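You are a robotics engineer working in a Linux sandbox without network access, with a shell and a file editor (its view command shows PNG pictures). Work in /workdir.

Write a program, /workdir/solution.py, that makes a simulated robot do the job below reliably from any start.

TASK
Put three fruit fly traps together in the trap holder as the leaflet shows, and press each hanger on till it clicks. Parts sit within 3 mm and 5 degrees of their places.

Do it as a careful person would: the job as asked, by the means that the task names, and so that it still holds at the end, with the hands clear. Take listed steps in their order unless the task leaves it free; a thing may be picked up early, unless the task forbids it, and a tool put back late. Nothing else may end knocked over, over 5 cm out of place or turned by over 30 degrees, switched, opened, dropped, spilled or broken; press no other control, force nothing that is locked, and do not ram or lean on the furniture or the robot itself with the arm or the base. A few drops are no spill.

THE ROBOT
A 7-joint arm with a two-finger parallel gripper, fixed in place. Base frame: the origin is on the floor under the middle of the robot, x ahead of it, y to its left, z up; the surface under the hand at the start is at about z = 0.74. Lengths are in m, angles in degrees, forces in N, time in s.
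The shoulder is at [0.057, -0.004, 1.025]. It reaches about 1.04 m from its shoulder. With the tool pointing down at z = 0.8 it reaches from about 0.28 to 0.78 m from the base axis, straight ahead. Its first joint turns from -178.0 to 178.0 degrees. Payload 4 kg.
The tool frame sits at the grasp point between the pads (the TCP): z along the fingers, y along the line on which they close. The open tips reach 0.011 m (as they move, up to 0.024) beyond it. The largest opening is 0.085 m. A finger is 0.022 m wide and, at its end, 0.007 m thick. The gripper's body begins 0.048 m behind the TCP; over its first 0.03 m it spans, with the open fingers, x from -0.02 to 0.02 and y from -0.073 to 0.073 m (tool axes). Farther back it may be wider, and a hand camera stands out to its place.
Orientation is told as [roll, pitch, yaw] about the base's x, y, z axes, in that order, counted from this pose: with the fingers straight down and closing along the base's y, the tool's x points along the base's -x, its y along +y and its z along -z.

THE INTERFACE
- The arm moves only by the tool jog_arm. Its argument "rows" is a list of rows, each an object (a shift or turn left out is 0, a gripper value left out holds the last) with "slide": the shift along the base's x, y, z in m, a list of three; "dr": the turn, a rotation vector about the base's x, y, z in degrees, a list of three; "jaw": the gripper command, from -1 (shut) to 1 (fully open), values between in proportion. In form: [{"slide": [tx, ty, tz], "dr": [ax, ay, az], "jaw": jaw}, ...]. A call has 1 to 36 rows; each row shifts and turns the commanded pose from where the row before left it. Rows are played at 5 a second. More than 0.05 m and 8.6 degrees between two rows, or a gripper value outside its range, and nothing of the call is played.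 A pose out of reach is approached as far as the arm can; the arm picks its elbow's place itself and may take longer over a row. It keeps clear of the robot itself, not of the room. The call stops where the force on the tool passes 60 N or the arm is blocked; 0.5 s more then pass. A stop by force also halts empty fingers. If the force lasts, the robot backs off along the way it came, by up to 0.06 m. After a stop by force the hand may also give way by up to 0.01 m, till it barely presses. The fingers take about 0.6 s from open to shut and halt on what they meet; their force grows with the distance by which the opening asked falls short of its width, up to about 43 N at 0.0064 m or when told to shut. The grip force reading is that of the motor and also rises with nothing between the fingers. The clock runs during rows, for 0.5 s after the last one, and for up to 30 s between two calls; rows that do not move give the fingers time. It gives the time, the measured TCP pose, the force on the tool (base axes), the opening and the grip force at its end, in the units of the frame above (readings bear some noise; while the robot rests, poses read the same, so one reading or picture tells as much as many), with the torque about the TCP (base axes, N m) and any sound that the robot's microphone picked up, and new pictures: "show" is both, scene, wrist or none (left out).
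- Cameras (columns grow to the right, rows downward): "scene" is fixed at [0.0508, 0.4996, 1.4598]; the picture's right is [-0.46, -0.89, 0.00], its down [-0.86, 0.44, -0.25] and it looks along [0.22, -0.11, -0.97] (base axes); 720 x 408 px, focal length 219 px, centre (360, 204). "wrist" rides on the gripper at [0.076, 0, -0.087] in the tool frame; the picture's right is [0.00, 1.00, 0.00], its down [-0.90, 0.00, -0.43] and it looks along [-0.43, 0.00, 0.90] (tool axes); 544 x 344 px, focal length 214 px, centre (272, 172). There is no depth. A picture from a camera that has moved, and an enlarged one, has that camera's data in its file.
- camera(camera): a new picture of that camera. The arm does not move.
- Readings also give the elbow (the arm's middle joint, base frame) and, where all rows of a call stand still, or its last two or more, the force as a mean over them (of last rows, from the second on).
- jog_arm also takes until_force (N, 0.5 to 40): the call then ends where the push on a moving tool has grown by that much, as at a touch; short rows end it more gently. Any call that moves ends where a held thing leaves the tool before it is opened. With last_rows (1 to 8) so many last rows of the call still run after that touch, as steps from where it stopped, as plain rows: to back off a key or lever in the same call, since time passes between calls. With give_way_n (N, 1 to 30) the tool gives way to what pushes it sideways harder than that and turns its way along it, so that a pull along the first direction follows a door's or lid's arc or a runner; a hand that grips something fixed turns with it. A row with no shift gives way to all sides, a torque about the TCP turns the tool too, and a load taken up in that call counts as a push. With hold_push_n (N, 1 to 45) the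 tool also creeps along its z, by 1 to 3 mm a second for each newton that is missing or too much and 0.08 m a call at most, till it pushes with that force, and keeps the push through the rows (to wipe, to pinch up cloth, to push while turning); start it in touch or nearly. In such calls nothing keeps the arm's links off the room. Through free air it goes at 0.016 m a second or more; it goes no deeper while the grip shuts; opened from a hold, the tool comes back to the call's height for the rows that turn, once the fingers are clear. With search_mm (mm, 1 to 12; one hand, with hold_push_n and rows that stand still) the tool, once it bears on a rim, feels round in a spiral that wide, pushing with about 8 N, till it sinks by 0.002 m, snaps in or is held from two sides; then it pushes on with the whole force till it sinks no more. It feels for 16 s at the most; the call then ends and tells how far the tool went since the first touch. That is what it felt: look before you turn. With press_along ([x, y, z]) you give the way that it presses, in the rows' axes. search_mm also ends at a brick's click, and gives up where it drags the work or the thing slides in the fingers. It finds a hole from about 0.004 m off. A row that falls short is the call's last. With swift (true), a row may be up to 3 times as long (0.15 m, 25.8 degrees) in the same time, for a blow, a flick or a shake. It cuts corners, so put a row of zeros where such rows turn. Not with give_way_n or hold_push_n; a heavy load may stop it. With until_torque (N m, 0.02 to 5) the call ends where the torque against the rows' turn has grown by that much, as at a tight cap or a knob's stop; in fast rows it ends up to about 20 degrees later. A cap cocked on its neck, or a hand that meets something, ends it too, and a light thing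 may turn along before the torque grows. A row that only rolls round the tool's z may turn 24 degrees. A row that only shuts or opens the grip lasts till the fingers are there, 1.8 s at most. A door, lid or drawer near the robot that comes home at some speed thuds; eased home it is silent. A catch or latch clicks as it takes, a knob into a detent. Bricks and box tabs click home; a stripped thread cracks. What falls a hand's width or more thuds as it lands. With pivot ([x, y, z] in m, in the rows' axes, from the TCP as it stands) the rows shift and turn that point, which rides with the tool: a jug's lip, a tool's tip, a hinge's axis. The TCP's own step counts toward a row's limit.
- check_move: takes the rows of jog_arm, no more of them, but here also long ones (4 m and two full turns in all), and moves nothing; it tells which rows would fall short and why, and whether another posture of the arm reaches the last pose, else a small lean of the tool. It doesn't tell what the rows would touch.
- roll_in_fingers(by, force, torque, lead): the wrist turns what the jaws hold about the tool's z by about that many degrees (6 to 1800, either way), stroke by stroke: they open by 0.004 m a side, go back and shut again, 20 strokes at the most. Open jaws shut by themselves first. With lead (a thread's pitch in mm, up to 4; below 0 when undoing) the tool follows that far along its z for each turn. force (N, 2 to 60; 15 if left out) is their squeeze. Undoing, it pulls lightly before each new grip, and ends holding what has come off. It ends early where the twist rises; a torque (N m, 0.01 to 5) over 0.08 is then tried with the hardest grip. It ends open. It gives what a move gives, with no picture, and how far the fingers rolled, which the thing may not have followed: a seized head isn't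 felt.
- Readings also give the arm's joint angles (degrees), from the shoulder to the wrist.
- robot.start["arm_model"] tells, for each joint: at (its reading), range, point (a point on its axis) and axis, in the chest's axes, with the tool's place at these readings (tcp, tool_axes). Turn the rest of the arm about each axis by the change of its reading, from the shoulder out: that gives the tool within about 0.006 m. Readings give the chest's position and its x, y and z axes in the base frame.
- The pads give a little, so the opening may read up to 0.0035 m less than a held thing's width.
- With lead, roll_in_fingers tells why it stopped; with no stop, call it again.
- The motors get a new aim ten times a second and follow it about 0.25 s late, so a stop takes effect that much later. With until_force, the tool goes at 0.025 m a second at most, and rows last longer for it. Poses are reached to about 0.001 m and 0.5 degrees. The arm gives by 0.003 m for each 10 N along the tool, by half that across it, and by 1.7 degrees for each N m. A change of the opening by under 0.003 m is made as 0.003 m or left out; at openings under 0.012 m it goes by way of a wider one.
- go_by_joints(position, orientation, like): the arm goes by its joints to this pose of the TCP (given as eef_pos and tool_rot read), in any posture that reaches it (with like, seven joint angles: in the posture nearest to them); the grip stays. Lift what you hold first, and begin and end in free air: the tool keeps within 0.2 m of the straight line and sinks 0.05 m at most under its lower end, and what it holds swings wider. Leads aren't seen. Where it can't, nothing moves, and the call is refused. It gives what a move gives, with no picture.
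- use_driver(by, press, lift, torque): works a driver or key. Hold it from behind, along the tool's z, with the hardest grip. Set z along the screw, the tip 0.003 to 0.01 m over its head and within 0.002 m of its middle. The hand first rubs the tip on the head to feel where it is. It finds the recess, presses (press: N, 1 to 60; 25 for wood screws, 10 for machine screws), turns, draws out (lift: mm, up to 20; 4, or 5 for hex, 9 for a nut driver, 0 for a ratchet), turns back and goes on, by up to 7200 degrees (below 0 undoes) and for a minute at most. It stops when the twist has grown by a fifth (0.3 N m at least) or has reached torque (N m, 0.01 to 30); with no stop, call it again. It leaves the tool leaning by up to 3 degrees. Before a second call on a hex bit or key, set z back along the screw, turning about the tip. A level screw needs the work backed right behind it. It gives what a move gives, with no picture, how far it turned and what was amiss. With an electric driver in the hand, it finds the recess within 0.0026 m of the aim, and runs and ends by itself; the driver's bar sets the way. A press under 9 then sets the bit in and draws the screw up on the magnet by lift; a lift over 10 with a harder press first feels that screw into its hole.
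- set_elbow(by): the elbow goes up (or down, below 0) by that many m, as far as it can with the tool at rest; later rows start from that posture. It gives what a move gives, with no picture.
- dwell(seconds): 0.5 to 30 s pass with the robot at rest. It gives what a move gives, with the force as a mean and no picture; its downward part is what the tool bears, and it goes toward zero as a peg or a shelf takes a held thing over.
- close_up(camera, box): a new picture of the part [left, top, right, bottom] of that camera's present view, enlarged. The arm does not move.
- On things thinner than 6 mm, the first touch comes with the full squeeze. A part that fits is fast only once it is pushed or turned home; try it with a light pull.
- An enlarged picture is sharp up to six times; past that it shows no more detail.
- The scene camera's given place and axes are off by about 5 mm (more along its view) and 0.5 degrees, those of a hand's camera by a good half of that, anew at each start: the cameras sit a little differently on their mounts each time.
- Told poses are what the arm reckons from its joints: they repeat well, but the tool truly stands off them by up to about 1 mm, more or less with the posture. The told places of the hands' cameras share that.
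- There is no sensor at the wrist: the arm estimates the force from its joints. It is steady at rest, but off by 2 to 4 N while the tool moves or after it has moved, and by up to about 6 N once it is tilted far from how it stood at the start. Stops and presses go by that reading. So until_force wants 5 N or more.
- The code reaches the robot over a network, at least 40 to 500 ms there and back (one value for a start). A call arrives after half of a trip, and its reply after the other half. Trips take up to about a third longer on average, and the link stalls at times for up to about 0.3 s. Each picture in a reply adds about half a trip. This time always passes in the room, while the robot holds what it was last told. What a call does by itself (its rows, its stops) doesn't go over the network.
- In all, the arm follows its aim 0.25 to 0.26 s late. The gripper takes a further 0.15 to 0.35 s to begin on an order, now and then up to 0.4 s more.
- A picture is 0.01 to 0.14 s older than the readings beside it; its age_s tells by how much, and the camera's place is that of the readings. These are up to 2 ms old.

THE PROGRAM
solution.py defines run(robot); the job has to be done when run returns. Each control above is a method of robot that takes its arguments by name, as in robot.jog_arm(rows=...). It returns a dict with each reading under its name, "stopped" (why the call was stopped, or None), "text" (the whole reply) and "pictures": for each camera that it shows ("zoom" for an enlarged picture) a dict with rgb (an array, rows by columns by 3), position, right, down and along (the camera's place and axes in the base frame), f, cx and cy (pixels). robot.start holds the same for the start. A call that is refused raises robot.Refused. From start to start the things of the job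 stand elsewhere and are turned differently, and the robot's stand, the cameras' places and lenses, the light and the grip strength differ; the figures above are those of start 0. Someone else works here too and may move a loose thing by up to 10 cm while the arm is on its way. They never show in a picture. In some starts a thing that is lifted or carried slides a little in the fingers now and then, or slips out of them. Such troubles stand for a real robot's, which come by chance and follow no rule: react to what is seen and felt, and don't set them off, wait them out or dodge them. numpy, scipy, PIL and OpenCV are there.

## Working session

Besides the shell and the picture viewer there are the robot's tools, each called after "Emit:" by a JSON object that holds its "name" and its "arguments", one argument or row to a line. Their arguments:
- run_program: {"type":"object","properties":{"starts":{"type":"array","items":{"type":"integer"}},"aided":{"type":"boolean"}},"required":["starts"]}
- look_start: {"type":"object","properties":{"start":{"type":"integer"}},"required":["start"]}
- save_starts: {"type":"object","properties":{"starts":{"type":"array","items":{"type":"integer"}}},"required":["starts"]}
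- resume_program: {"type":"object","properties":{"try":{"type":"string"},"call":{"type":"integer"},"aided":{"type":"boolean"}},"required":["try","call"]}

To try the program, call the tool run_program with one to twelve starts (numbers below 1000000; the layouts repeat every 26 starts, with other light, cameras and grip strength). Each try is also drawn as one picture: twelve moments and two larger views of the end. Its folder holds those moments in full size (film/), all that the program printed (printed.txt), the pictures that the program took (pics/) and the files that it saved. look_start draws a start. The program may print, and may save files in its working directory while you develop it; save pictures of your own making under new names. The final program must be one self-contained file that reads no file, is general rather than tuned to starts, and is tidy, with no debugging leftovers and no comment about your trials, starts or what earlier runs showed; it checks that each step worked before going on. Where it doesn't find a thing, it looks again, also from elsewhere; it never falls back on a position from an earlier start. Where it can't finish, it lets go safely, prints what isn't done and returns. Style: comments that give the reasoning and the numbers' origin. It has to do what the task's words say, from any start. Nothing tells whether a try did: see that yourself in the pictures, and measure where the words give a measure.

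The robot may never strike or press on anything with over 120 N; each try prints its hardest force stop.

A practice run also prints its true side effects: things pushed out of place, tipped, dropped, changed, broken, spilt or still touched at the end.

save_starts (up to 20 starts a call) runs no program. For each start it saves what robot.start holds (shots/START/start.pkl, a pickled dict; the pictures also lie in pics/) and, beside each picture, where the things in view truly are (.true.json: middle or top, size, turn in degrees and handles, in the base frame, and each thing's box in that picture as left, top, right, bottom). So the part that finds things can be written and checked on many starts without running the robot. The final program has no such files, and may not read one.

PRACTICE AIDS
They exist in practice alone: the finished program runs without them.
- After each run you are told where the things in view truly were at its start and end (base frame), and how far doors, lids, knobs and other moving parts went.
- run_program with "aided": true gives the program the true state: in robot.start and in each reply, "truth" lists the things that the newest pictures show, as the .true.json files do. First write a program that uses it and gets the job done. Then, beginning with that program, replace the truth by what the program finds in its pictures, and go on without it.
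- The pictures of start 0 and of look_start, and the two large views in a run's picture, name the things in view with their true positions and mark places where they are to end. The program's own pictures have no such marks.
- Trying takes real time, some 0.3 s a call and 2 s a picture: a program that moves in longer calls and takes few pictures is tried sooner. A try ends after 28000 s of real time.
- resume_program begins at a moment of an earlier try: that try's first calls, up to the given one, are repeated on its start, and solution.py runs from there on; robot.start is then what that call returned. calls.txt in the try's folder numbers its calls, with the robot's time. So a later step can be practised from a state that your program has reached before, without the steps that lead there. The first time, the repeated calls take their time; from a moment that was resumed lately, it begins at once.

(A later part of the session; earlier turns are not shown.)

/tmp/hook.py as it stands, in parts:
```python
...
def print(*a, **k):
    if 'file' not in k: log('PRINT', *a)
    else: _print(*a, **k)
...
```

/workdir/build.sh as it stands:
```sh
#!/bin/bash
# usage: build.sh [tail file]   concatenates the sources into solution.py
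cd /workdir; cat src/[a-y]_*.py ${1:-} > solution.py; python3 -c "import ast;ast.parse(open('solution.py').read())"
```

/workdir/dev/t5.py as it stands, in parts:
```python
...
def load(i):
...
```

View /workdir/runs/033_start21/film.png

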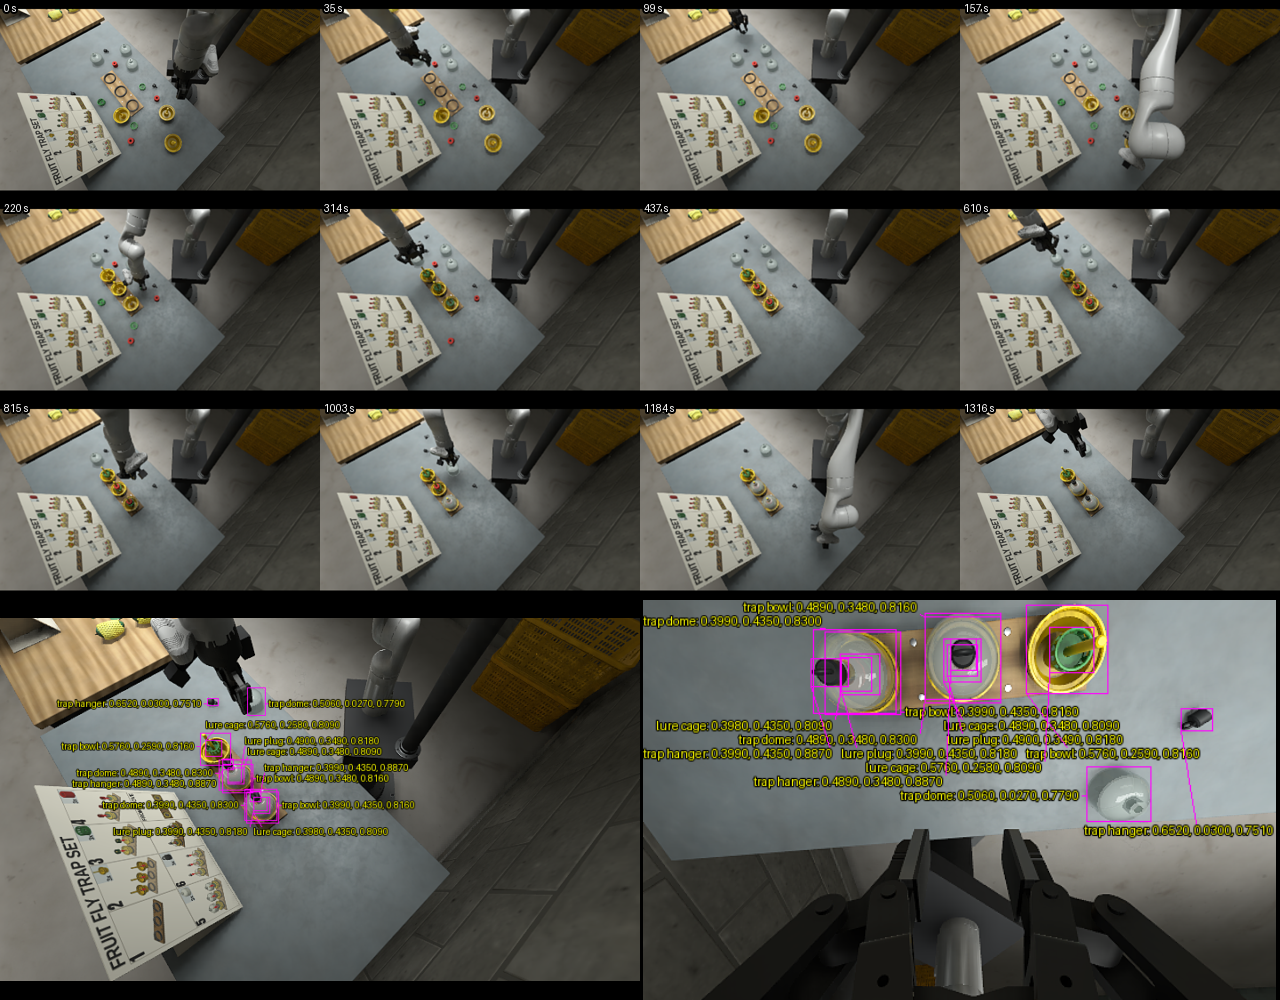

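```bash
cd /workdir && ls runs/033_start21 runs/033_start21/film; ls runs/033_start21/pics | grep png | tr '\n' ' '; head -c 600 runs/033_start21/pics/$(ls runs/033_start21/pics | grep json | sed -n 20p)
```

```text
runs/033_start21:
calls.txt
film
film.png
pics
printed.txt
solution.py

runs/033_start21/film:
00_0s.png
01_35s.png
02_99s.png
03_157s.png
04_220s.png
05_314s.png
06_437s.png
07_610s.png
08_815s.png
09_1003s.png
10_1184s.png
11_1316s.png
000_scene.png 000_wrist.png 003_wrist.png 007_wrist.png 010_wrist.png 014_wrist.png 017_wrist.png 022_wrist.png 026_zoom.png 029_zoom.png 033_zoom.png 038_zoom.png 042_zoom.png 049_zoom.png 060_zoom.png 071_zoom.png 079_zoom.png 087_zoom.png 091_zoom.png 100_zoom.png 107_zoom.png 111_zoom.png 119_zoom.png 126_zoom.png 131_zoom.png 139_zoom.png 140_zoom.png 147_zoom.png 150_zoom.png 158_zoom.png 159_zoom.png 166_zoom.png 170_zoom.png 178_zoom.png 179_zoom.png 185_zoom.png 190_zoom.png 198_zoom.png 199_zoom.png 205_zoom.png 209_zoom.png 216_zoom.png 217_zoom.png 224_zoom.png 227_zoom.png 239_wrist.png 242_wrist.png 246_wrist.png 249_wrist.png 252_wrist.png 255_wrist.png 259_zoom.png 262_zoom.png 266_zoom.png 270_zoom.png 273_zoom.png 276_zoom.png 281_wrist.png 284_wrist.png 287_wrist.png 290_wrist.png 293_wrist.png 296_wrist.png 300_zoom.png 303_zoom.png 307_zoom.png 310_zoom.png 314_zoom.png 318_zoom.png 321_wrist.png 325_wrist.png 328_wrist.png 331_wrist.png 334_wrist.png 337_wrist.png 340_zoom.png 345_zoom.png 349_zoom.png 353_zoom.png 356_zoom.png 360_wrist.png 363_wrist.png 366_wrist.png 369_wrist.png 372_wrist.png 375_wrist.png 379_zoom.png 382_zoom.png 386_zoom.png 389_zoom.png 392_zoom.png 395_zoom.png 399_wrist.png 402_wrist.png 405_wrist.png 408_wrist.png 411_wrist.png 415_wrist.png 418_zoom.png 422_zoom.png 426_zoom.png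 429_zoom.png 433_zoom.png 436_zoom.png 440_wrist.png 443_wrist.png 446_wrist.png 449_wrist.png 452_wrist.png 455_wrist.png 458_zoom.png 463_zoom.png 467_zoom.png 471_zoom.png 474_zoom.png 478_zoom.png 486_zoom.png 487_zoom.png 493_zoom.png 496_zoom.png 507_wrist.png 510_wrist.png 513_wrist.png 516_wrist.png 519_wrist.png 522_wrist.png 525_zoom.png 529_zoom.png 537_zoom.png 538_zoom.png 544_zoom.png 548_zoom.png 556_zoom.png 564_zoom.png 574_wrist.png 577_wrist.png 580_wrist.png 583_wrist.png 586_wrist.png 589_wrist.png 593_zoom.png 597_zoom.png 605_zoom.png 612_zoom.png 621_zoom.png 622_zoom.png 623_zoom.png 637_zoom.png 638_zoom.png 644_zoom.png 645_zoom.png 649_zoom.png 650_zoom.png 653_zoom.png 662_zoom.png 670_zoom.png 677_zoom.png 678_zoom.png 679_zoom.png 693_zoom.png 694_zoom.png {"position": [0.5611, 0.3658, 0.9957], "right": [0.2583, -0.9661, -0.0005], "down": [-0.8737, -0.2338, 0.4265], "along": [-0.4122, -0.1098, -0.9045], "f": 389.8, "cx": 272.0, "cy": 193.9, "age_s": 0.121}
```

View /workdir/runs/033_start20/film.png

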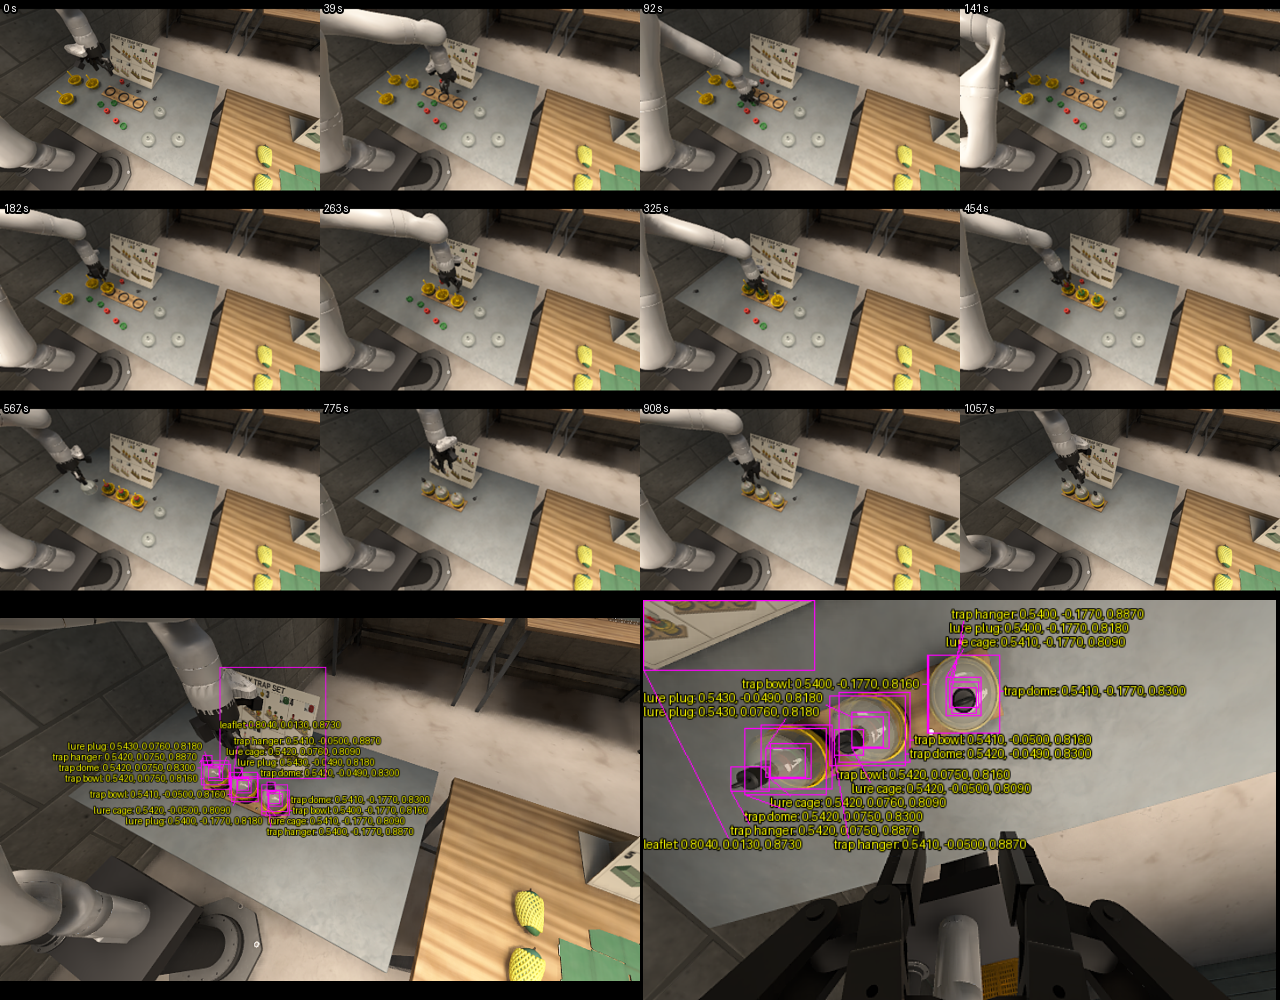

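```bash
cd /workdir && sed -n '225,240p' runs/033_start21/calls.txt; cat dev/t_watch.py; cat dev/t_mast.py | head -30; python - <<'EOF'
import json, glob, numpy as np
for f in sorted(glob.glob('runs/033_start20/pics/*.json')):
    d = json.load(open(f))
    if 'position' in d: print(f[-14:-5].replace('_wris','w').replace('_zoom','z'), np.round(d['position'], 2).tolist(), end='; ')
EOF
```

```text
225 448.2 s check_move
226 453.9 s jog_arm
227 455.8 s set_elbow
228 455.9 s close_up
229 456.1 s check_move
230 460.3 s jog_arm
231 460.5 s close_up
232 460.7 s check_move
233 463.2 s jog_arm
234 463.3 s close_up
235 463.5 s check_move
236 467.8 s jog_arm
237 467.9 s close_up
238 486.8 s check_move
239 490.8 s jog_arm
240 491.7 s set_elbow
import numpy as np
np.set_printoptions(precision=1, suppress=True)
def run(robot):
    print(robot.start['eef_pos'], robot.start['tool_rot'], robot.start['time_s'])
    for i in range(6):
        r = robot.camera(camera='scene')
        print([(np.array(t['centre']) * 100, t['tilt'], t['yaw']) for t in r['truth'] if 'hanger' in t['name']], r.get('heard'))
FULL_OPENING=.085
def run(robot):
    a=Arm(robot)
    c=np.array(robot.start['pictures']['scene']['position']);az=a.azimuth(c)
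    a.move(a.aim.at(1.08));a.move(a.polar(.5,az-55,1.08,90));print(a.reply['joint angles'],a.upper,a.fore,a.wrist,a.shoulder)
    a.raise_elbow();print(a.reply['joint angles'])
    a.move(a.polar(.55,az-45,1.2,90,100));print(a.reply['joint angles'])
    robot.camera(camera='wrist')
000_scene [0.22, -0.5, 1.46]; 000wt [0.42, -0.06, 1.14]; 005wt [0.25, -0.49, 1.15]; 008wt [0.42, -0.39, 1.15]; 012wt [0.54, -0.23, 1.15]; 015wt [0.59, -0.03, 1.15]; 019wt [0.56, 0.17, 1.15]; 022wt [0.46, 0.34, 1.15]; /026z [0.52, -0.02, 1.02]; /029z [0.58, -0.22, 1.07]; /034z [0.6, 0.1, 1.07]; /038z [0.52, -0.08, 1.02]; /042z [0.57, -0.31, 1.07]; /048z [0.55, -0.01, 0.91]; /057z [0.49, 0.21, 0.89]; /067z [0.66, -0.01, 0.93]; /078z [0.34, 0.47, 0.92]; /088z [0.5, 0.46, 1.02]; /096z [0.59, 0.13, 1.0]; /103z [0.59, 0.13, 1.04]; /107z [0.57, 0.3, 1.02]; /115z [0.61, -0.01, 1.0]; /122z [0.61, -0.01, 1.04]; /125z [0.36, 0.37, 1.02]; /135z [0.62, -0.17, 1.0]; /141z [0.62, -0.18, 1.04]; /146z [0.49, 0.1, 0.92]; /154z [0.5, 0.11, 1.02]; /155z [0.5, 0.11, 1.02]; /162z [0.61, 0.11, 1.03]; /165z [0.47, 0.22, 0.92]; /173z [0.51, -0.03, 1.02]; /174z [0.51, -0.03, 1.02]; /181z [0.62, -0.03, 1.03]; /185z [0.39, -0.24, 0.92]; /194z [0.49, -0.23, 1.02]; /195z [0.49, -0.23, 1.02]; /202z [0.59, -0.23, 1.03]; /207z [0.68, -0.17, 0.91]; /215z [0.53, 0.3, 0.89]; /223z [0.43, -0.08, 0.93]; /231z [0.47, 0.14, 1.02]; /232z [0.47, 0.14, 1.02]; /239z [0.58, 0.14, 1.03]; /242z [0.45, 0.04, 0.93]; /250z [0.5, -0.01, 1.03]; /251z [0.5, -0.01, 1.02]; /257z [0.61, -0.01, 1.03]; /260z [0.71, 0.11, 0.93]; /269z [0.65, -0.25, 1.03]; /270z [0.65, -0.25, 1.03]; /277z [0.54, -0.25, 1.03]; /282z [0.41, -0.59, 0.97]; /290z [0.5, 0.04, 1.07]; /291z [0.5, 0.04, 1.07]; /297z [0.61, 0.04, 1.03]; /300z [0.56, -0.42, 0.97]; /308z [0.49, -0.1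, 1.07]; /309z [0.49, -0.1, 1.07]; /315z [0.6, -0.1, 1.04]; /318z [0.35, -0.44, 0.97]; /326z [0.47, -0.24, 1.07]; /327z [0.47, -0.24, 1.07]; /333z [0.58, -0.24, 1.04]; /339z [0.53, 0.3, 0.92]; /347z [0.55, 0.22, 0.83]; /355z [0.5, 0.26, 0.91]; /362z [0.44, 0.0, 1.01]; /363z [0.44, 0.0, 1.01]; /364z [0.44, 0.0, 1.01]; /378z [0.55, -0.0, 1.04]; /379z [0.55, -0.0, 1.03]; /382z [0.31, 0.5, 0.92]; 386wt [0.46, 0.34, 1.15]; 389wt [0.56, 0.17, 1.15]; 393wt [0.59, -0.03, 1.15]; 396wt [0.54, -0.22, 1.15]; 400wt [0.42, -0.39, 1.15]; 404wt [0.25, -0.49, 1.15]; /407z [0.4, 0.45, 1.07]; /411z [0.41, 0.43, 1.07]; /415z [0.25, 0.57, 0.83]; /423z [0.42, 0.28, 0.92]; /431z [0.36, 0.36, 0.91]; /439z [0.44, 0.03, 1.01]; /440z [0.44, 0.03, 1.01]; /441z [0.44, 0.03, 1.01]; /456z [0.54, 0.03, 1.04]; /457z [0.54, 0.03, 1.04]; /461z [0.7, -0.28, 0.91]; /469z [0.55, -0.4, 0.89]; /476z [0.48, -0.47, 0.83]; /485z [0.45, -0.46, 0.92]; /493z [0.44, -0.57, 0.91]; /500z [0.44, -0.25, 1.01]; /501z [0.44, -0.25, 1.01]; /503z [0.44, -0.25, 1.01]; /518z [0.54, -0.25, 1.03]; /519z [0.54, -0.25, 1.03]; /525z [0.54, -0.25, 0.98]; /526z [0.54, -0.25, 0.98]; /530z [0.54, -0.25, 1.04]; /531z [0.54, -0.25, 1.04]; 
```

```bash
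cd /workdir && python - <<'EOF'
from PIL import Image
import json
P = 'runs/033_start20/pics/'
ims = [Image.open(P + n + '.png') for n in ('000_scene', '382_zoom', '386_wrist', '022_wrist')]
W = Image.new('RGB', (1264, 760))
for im, xy in zip(ims, [(0, 0), (720, 0), (0, 410), (560, 410)]): W.paste(im, xy)
W.save('/tmp/a.png')
for n in ('382_zoom', '415_zoom', '423_zoom'): print(open(P + n + '.json').read())
EOF
grep -n "close_up\|camera" runs/033_start20/calls.txt | awk '{print NR, $0}' | sed -n '62,76p'; sed -n '318,345p' runs/033_start20/calls.txt | tr '\n' ';'
```

```text
{"position": [0.3063, 0.5047, 0.9189], "right": [-0.7078, -0.7064, -0.001], "down": [-0.6424, 0.6443, -0.4149], "along": [0.2937, -0.293, -0.9099], "f": 638.3, "cx": 272.0, "cy": 173.5, "age_s": 0.038}
{"position": [0.2512, 0.5738, 0.8325], "right": [0.7177, 0.6963, 0.0026], "down": [0.2889, -0.3012, 0.9087], "along": [0.6336, -0.6514, -0.4174], "f": 633.3, "cx": 270.5, "cy": 189.8, "age_s": 0.038}
{"position": [0.4206, 0.2757, 0.9204], "right": [1.0, -0.0025, -0.0002], "down": [-0.0023, -0.9089, -0.417], "along": [0.0008, 0.417, -0.9089], "f": 446.8, "cx": 272.0, "cy": 100.9, "age_s": 0.026}
62 291:291 656.8 s close_up
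63 296:296 670.2 s close_up
64 304:304 689.7 s close_up
65 311:311 702.2 s close_up
66 318:318 721.3 s close_up
67 319:319 723.1 s close_up
68 320:320 723.6 s close_up
69 333:333 742.2 s close_up
70 334:334 742.8 s close_up
71 337:337 752.0 s close_up
72 341:341 762.7 s camera
73 344:344 766.1 s camera
74 348:348 771.3 s camera
75 351:351 774.8 s camera
76 354:354 778.2 s camera
318 721.3 s close_up;319 723.1 s close_up;320 723.6 s close_up;321 726.1 s jog_arm;322 728.3 s jog_arm;323 729.3 s jog_arm;324 730.4 s jog_arm;325 731.6 s jog_arm;326 732.8 s jog_arm;327 733.9 s jog_arm;328 735.1 s jog_arm;329 736.3 s jog_arm;330 737.8 s jog_arm;331 740.0 s jog_arm;332 742.0 s jog_arm;333 742.2 s close_up;334 742.8 s close_up;335 746.6 s check_move;336 751.8 s jog_arm;337 752.0 s close_up;338 757.0 s jog_arm;339 757.3 s check_move;340 762.4 s jog_arm;341 762.7 s camera;342 763.1 s check_move;343 765.9 s jog_arm;344 766.1 s camera;345 766.5 s check_move;
```

View /tmp/a.png

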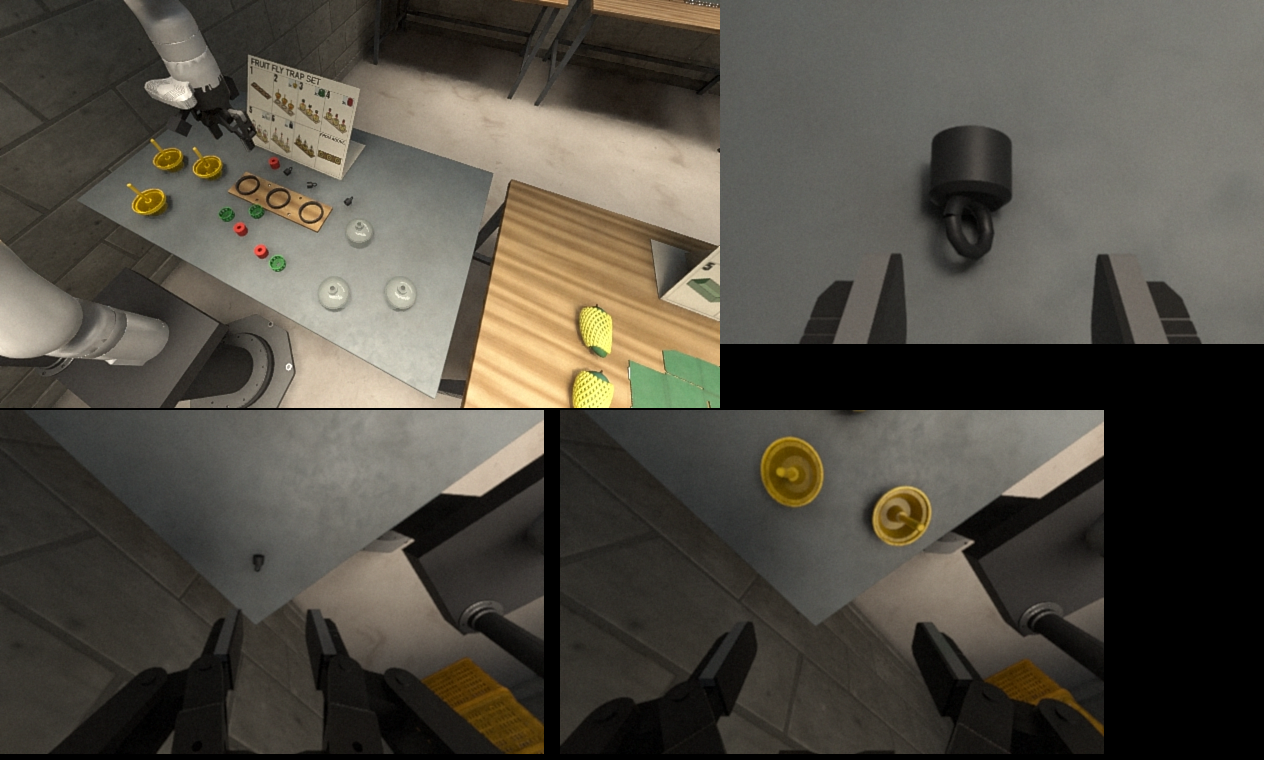

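```bash
cd /workdir && python - <<'EOF'
from PIL import Image, ImageDraw
import json, numpy as np
P = 'runs/033_start20/pics/'
d = json.load(open(P + '000_scene.json')); im = Image.open(P + '000_scene.png').convert('RGB').point(lambda v: min(255, int(255 * (v / 255) ** .6))).resize((1440, 816), Image.BICUBIC); dr = ImageDraw.Draw(im)
R = np.array([d['right'], d['down'], d['along']]); o = np.array(d['position'])
def pj(p): l = R @ (np.array(p) - o); return (2 * (d['cx'] + d['f'] * l[0] / l[2]), 2 * (d['cy'] + d['f'] * l[1] / l[2]))
for y in (.6, .7, .8, .9):
    dr.line([pj([1.1, y, 0]), pj([2.2, y, 0])], fill=(255, 0, 0)); dr.text(pj([2.2, y, 0]), str(y), fill=(255, 255, 0))
for y in (.5, .55, .6): dr.line([pj([.25, y, .74]), pj([.9, y, .74])], fill=(0, 255, 0)); dr.text(pj([.23, y, .74]), str(y), fill=(255, 255, 0))
im.crop((0, 0, 1000, 600)).save('/tmp/a.png')
EOF
grep -n "close_up\|camera" runs/033_start21/calls.txt | awk '{print NR, $0}' | sed -n '42,46p'; sed -n '196,212p' runs/033_start21/calls.txt | tr '\n' ';'
```

```text
42 189:189 379.1 s close_up
43 192:192 383.9 s close_up
44 203:203 408.7 s camera
45 206:206 411.7 s camera
46 209:209 414.6 s camera
196 393.5 s jog_arm;197 394.3 s check_move;198 398.5 s jog_arm;199 400.1 s jog_arm;200 400.3 s check_move;201 406.5 s jog_arm;202 408.6 s set_elbow;203 408.7 s camera;204 408.9 s check_move;205 411.6 s jog_arm;206 411.7 s camera;207 411.9 s check_move;208 414.5 s jog_arm;209 414.6 s camera;210 414.9 s check_move;211 417.5 s jog_arm;212 417.6 s camera;
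```

View /tmp/a.png

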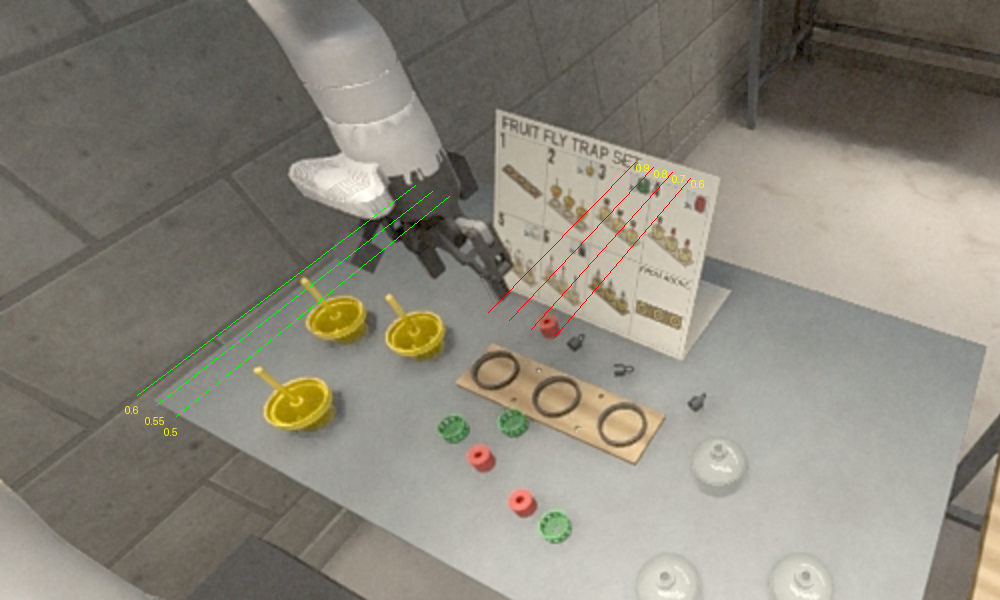

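```bash
cd /workdir && cat > solution.py <<'EOF'
import numpy as np
np.set_printoptions(precision=1, suppress=True)
def run(robot):
    r = robot.start
    print(r['eef_pos'], r['tool_rot'], r['time_s'], r['opening'], r['stopped'])
    for i in range(14):
        r = robot.camera(camera='scene')
        print(r.get('time_s'), [(np.array(t['centre']) * 100, t['tilt']) for t in r['truth'] if 'plug' in t['name'] and abs(t['centre'][2] - .818) > .002], r.get('heard'))
EOF
```

```text
(no output)
```

Emit:
{"name": "resume_program", "arguments": {
  "try": "033_start21",
  "call": 198,
  "aided": true
}}

```text
start 21: the program ran to its end; ended at 401 s after 14 calls; force stops 0; side effects: trap lure on the floor; picture: runs/034_start21/film.png
truly, at the start (base frame, m): trap bowl middle [0.445, 0.505, 0.804], turned 43.0 degrees; lure cage middle [0.372, 0.556, 0.751], turned 128.0 degrees; lure plug middle [0.377, 0.639, 0.756], turned 86.0 degrees; trap dome middle [0.694, 0.119, 0.779], turned -75.0 degrees; trap bowl middle [0.148, 0.634, 0.804], turned -177.0 degrees; lure cage middle [0.354, 0.304, 0.751], turned -162.0 degrees; lure plug middle [0.564, 0.147, 0.756], turned -154.0 degrees; trap dome middle [0.442, 0.15, 0.779], turned 31.0 degrees; trap bowl middle [0.189, 0.473, 0.804], turned -32.0 degrees; lure cage middle [0.595, 0.427, 0.751], turned 15.0 degrees; lure plug middle [0.254, 0.381, 0.756], turned -103.0 degrees; trap dome middle [0.506, 0.027, 0.779], turned 144.0 degrees; trap hanger middle [0.271, 0.294, 0.751], turned 148.0 degrees; trap hanger middle [0.793, 0.38, 0.751], turned -39.0 degrees; trap hanger middle [0.652, 0.03, 0.751], turned 169.0 degrees
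truly, at the end (base frame, m): trap bowl middle [0.401, 0.436, 0.816], turned 44.0 degrees; lure cage middle [0.488, 0.347, 0.809], turned 24.0 degrees; trap dome middle [0.694, 0.119, 0.779], turned -75.0 degrees; trap bowl middle [0.488, 0.347, 0.816], turned 137.0 degrees; lure cage middle [0.4, 0.436, 0.809], turned -146.0 degrees; lure plug middle [0.489, 0.348, 0.818], turned -136.0 degrees; trap dome middle [0.442, 0.15, 0.779], turned 31.0 degrees; trap bowl middle [0.576, 0.259, 0.816], turned -77.0 degrees; lure cage middle [0.576, 0.258, 0.809], turned -45.0 degrees; lure plug middle [0.401, 0.436, 0.818], turned -103.0 degrees; trap dome middle [0.506, 0.027, 0.779], turned 144.0 degrees; trap hanger middle [0.271, 0.294, 0.751], turned 148.0 degrees; trap hanger middle [0.679, -0.109, 0.752], turned -44.0 degrees; trap hanger middle [0.652, 0.03, 0.751], turned 169.0 degrees; leaflet middle [0.633, 0.611, 0.873], turned -49.0 degrees
[0.3993, 0.3293, 0.847] [-0.3, 10.1, -126.4] 398.5 0.0 stopped in row 18: the held thing left the tool; the commanded pose is now the measured one
None [(array([22.9, 37.7, 75.7]), 90)] None
None [(array([19.3, 38.4, 75.7]), 90)] None
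None [(array([16.1, 38.9, 75.7]), 90)] None
None [(array([13.5, 39.4, 75.7]), 90)] None
None [(array([11.3, 39.7, 75.7]), 90)] None
None [(array([ 9.1, 40.1, 75.7]), 90)] None
None [(array([ 7. , 40.5, 75.7]), 90)] None
None [(array([ 4.9, 40.8, 75.7]), 90)] None
None [(array([ 3.2, 41.1, 75.7]), 90)] None
None [(array([ 1.8, 41.3, 75.6]), 90)] None
None [(array([ 0.9, 41.3, 75.6]), 97)] None
None [(array([-2.3, 39.5, 66.2]), 127)] None
None [] None
None [] None
```

```bash
cd /workdir && ./build.sh && cat dev/u16.py && cd dev && OMP_NUM_THREADS=1 python u16.py 2>&1 | cut -c1-190
```

```text
from lib import *
import os
for run in sorted(os.listdir('/workdir/runs')):
    if run[:3] not in ('024', '025', '029') or not os.path.exists(f'/workdir/runs/{run}/V.pkl'): continue
    V, d = views(run); 
    if not d['scene']: continue
    sc = scene_of(d['scene']); L = open(f'/workdir/runs/{run}/log.txt').read().split('\n'); shape = None; last = 0
    spots = []
    for i, l in enumerate(L):
        m = re.search(r' v(\d+)', l)
        if m: last = max(last, int(m.group(1)))
        if ' grip ' in l and '#' in l:
            shape = l.split('grip ')[1].split()[0]; to = np.fromstring(re.search(r'to\[(.*?)\]', l).group(1), sep=' ') / 100
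            if to[2] < .011 + .001 and abs(to[1]) > .03 or abs(to[0]) > .2: spots.append(round(100 * inside(sc.outline, sc.holder.out(to))))
            g = l; vg = last
        if ('INJECTED DROP' in l) or ('stop=stopped' in l and 'held thing left' in l):
            at = sc.holder.out(np.fromstring(re.search(r' at\[(.*?)\]', l).group(1), sep=' ') / 100)
            before = [np.array(t['centre']) for n in V if n <= vg for t in V[n][3] or [] if shape in t['name']]
            after = {tuple(t['centre']) + (t['tilt'],) for n in V if last + 1 < n <= last + 7 for t in V[n][3] or [] if shape in t['name']}
            new = [a for a in after if not before or min(np.linalg.norm(b - a[:3]) for b in before[-60:]) > .006]
            print(run, 'inj' if 'INJ' in l else 'NAT', shape, f'z{(at[2] - TABLE) * 100:.0f} edge{inside(sc.outline, at) * 100:.0f}', [(round(apart(a, at) * 100), a[3]) for a in new][:2])
    print('   ', run, 'spots from edge', spots)
    024_start11 spots from edge [7, 7, 14, 9]
    024_start12 spots from edge [13, 17, 31, 23]
024_start2 NAT dome z11 edge18 [(8, 0)]
    024_start2 spots from edge [7, 13, 17, 11, 7, 7]
    024_start27 spots from edge [7, 14, 5, 13, 7]
    024_start3 spots from edge [14, 7, 26, 13]
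    024_start31 spots from edge [11, 7, 13, 7]
    024_start32 spots from edge [15, 16, 11, 32, 19]
    024_start36 spots from edge [24, 18, 14, 14, 14, 10]
024_start4 NAT hanger z6 edge12 [(2, 90)]
024_start4 NAT hanger z5 edge12 [(2, 113)]
    024_start4 spots from edge [5, 8, 17, 7, 12, 9, 11]
    024_start52 spots from edge [13, 9, 13, 23, 21, 15, 23, 19]
024_start60 NAT hanger z5 edge16 [(3, 90)]
    024_start60 spots from edge [6, 19, 18, 14, 10, 14, 18]
    024_start8 spots from edge [7, 23, 21, 13, 7]
025_start0 inj hanger z18 edge21 [(0, 0)]
    025_start0 spots from edge [13, 9, 11]
025_start1 inj bowl z19 edge7 []
025_start1 inj dome z23 edge30 [(0, 25)]
025_start1 inj dome z23 edge29 [(11, 130)]
025_start1 inj hanger z13 edge7 [(4, 0)]
    025_start1 spots from edge [17, 9, 13, 25, 9, 11, 11, 11, 11, 7]
025_start10 inj cage z6 edge18 []
025_start10 inj plug z12 edge26 []
    025_start10 spots from edge [30, 21, 19, 13, 13]
025_start29 inj hanger z7 edge13 [(4, 0)]
025_start29 inj hanger z10 edge28 [(1, 90)]
    025_start29 spots from edge [9, 15, 14, 7, 26, 26, 26, 11]
025_start3 inj plug z16 edge18 [(8, 0)]
025_start3 inj dome z25 edge30 [(156, 0)]
    025_start3 spots from edge [9, 8, 15, 5]
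025_start34 inj bowl z17 edge29 [(12, 66)]
025_start34 inj bowl z16 edge29 [(11, 0), (12, 66)]
025_start34 NAT bowl z20 edge27 [(3, 0), (18, 66)]
025_start34 NAT plug z6 edge20 []
025_start34 inj dome z11 edge13 [(7, 0)]
    025_start34 spots from edge [21, 9, 17, 13, 9, 13, 9]
025_start37 inj bowl z16 edge29 [(0, 0)]
025_start37 NAT bowl z19 edge22 [(6, 0)]
025_start37 NAT cage z6 edge14 [(7, 0)]
025_start37 inj dome z24 edge29 [(15, 130)]
025_start37 NAT dome z12 edge12 [(5, 0)]
025_start37 inj hanger z5 edge10 [(13, 90)]
    025_start37 spots from edge [9, 7, 13, 14, 9, 13, 9]
025_start38 inj dome z24 edge28 [(18, 180)]
    025_start38 spots from edge [6, 6, 7, 6, 11, 7, 6, 12, 9, 14, 27]
025_start5 inj hanger z19 edge29 [(20, 0)]
025_start5 NAT hanger z4 edge8 [(14, 90)]
025_start5 inj hanger z17 edge29 [(26, 0)]
025_start5 inj hanger z17 edge29 [(0, 0)]
    025_start5 spots from edge [11, 7, 7, 13, 7]
025_start6 inj hanger z13 edge21 [(3, 90)]
    025_start6 spots from edge [7, 33, 20, 13, 13]
025_start7 inj bowl z20 edge20 [(8, 0)]
025_start7 inj cage z19 edge29 [(13, 0)]
025_start7 inj dome z19 edge8 [(111, 130)]
    025_start7 spots from edge [7, 7]
025_start9 inj cage z10 edge12 [(3, 0)]
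    025_start9 spots from edge [7, 13, 9, 14, 9]
029_start0 inj hanger z7 edge24 [(3, 0)]
    029_start0 spots from edge [13, 9, 13, 25]
029_start1 inj bowl z19 edge7 []
029_start1 inj dome z23 edge29 [(1, 41)]
    029_start1 spots from edge []
029_start29 inj hanger z7 edge13 [(5, 90)]
    029_start29 spots from edge [10, 14, 7, 26, 13]
029_start3 inj dome z24 edge29 [(42, 90)]
    029_start3 spots from edge [9, 8]
029_start30 NAT hanger z5 edge6 [(152, 90)]
    029_start30 spots from edge [8, 7, 7]
029_start33 inj bowl z16 edge29 []
029_start33 inj dome z19 edge24 [(2, 0)]
    029_start33 spots from edge [7, 7, 7]
029_start37 inj hanger z5 edge13 [(2, 0)]
    029_start37 spots from edge [11, 7, 14, 7]
    029_start38 spots from edge [13, 17, 32, 23]
    029_start6 spots from edge [7, 32, 23, 16, 11]
029_start7 inj dome z23 edge18 [(0, 0)]
    029_start7 spots from edge [7, 6, 15, 13]
```

```bash
cd /workdir && md5sum solution.py old/v6/solution.py && wc -l src/*.py solution.py && ls
```

```text
a0681a6ffd5110f0db6a73132162e2a4  solution.py
a0681a6ffd5110f0db6a73132162e2a4  old/v6/solution.py
   160 src/a_geom.py
   186 src/b_shapes.py
   169 src/c_view.py
   294 src/d_find.py
   161 src/e_arm.py
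   444 src/f_plan.py
   285 src/g_eyes.py
   446 src/h_job.py
  2145 solution.py
  4290 total
build.sh
dev
devbuild.sh
lib0.py
log.txt
m1.png
m2.png
mont.py
o000.jpg
old
pics
runs
shots
solution.py
src
start0
t
```

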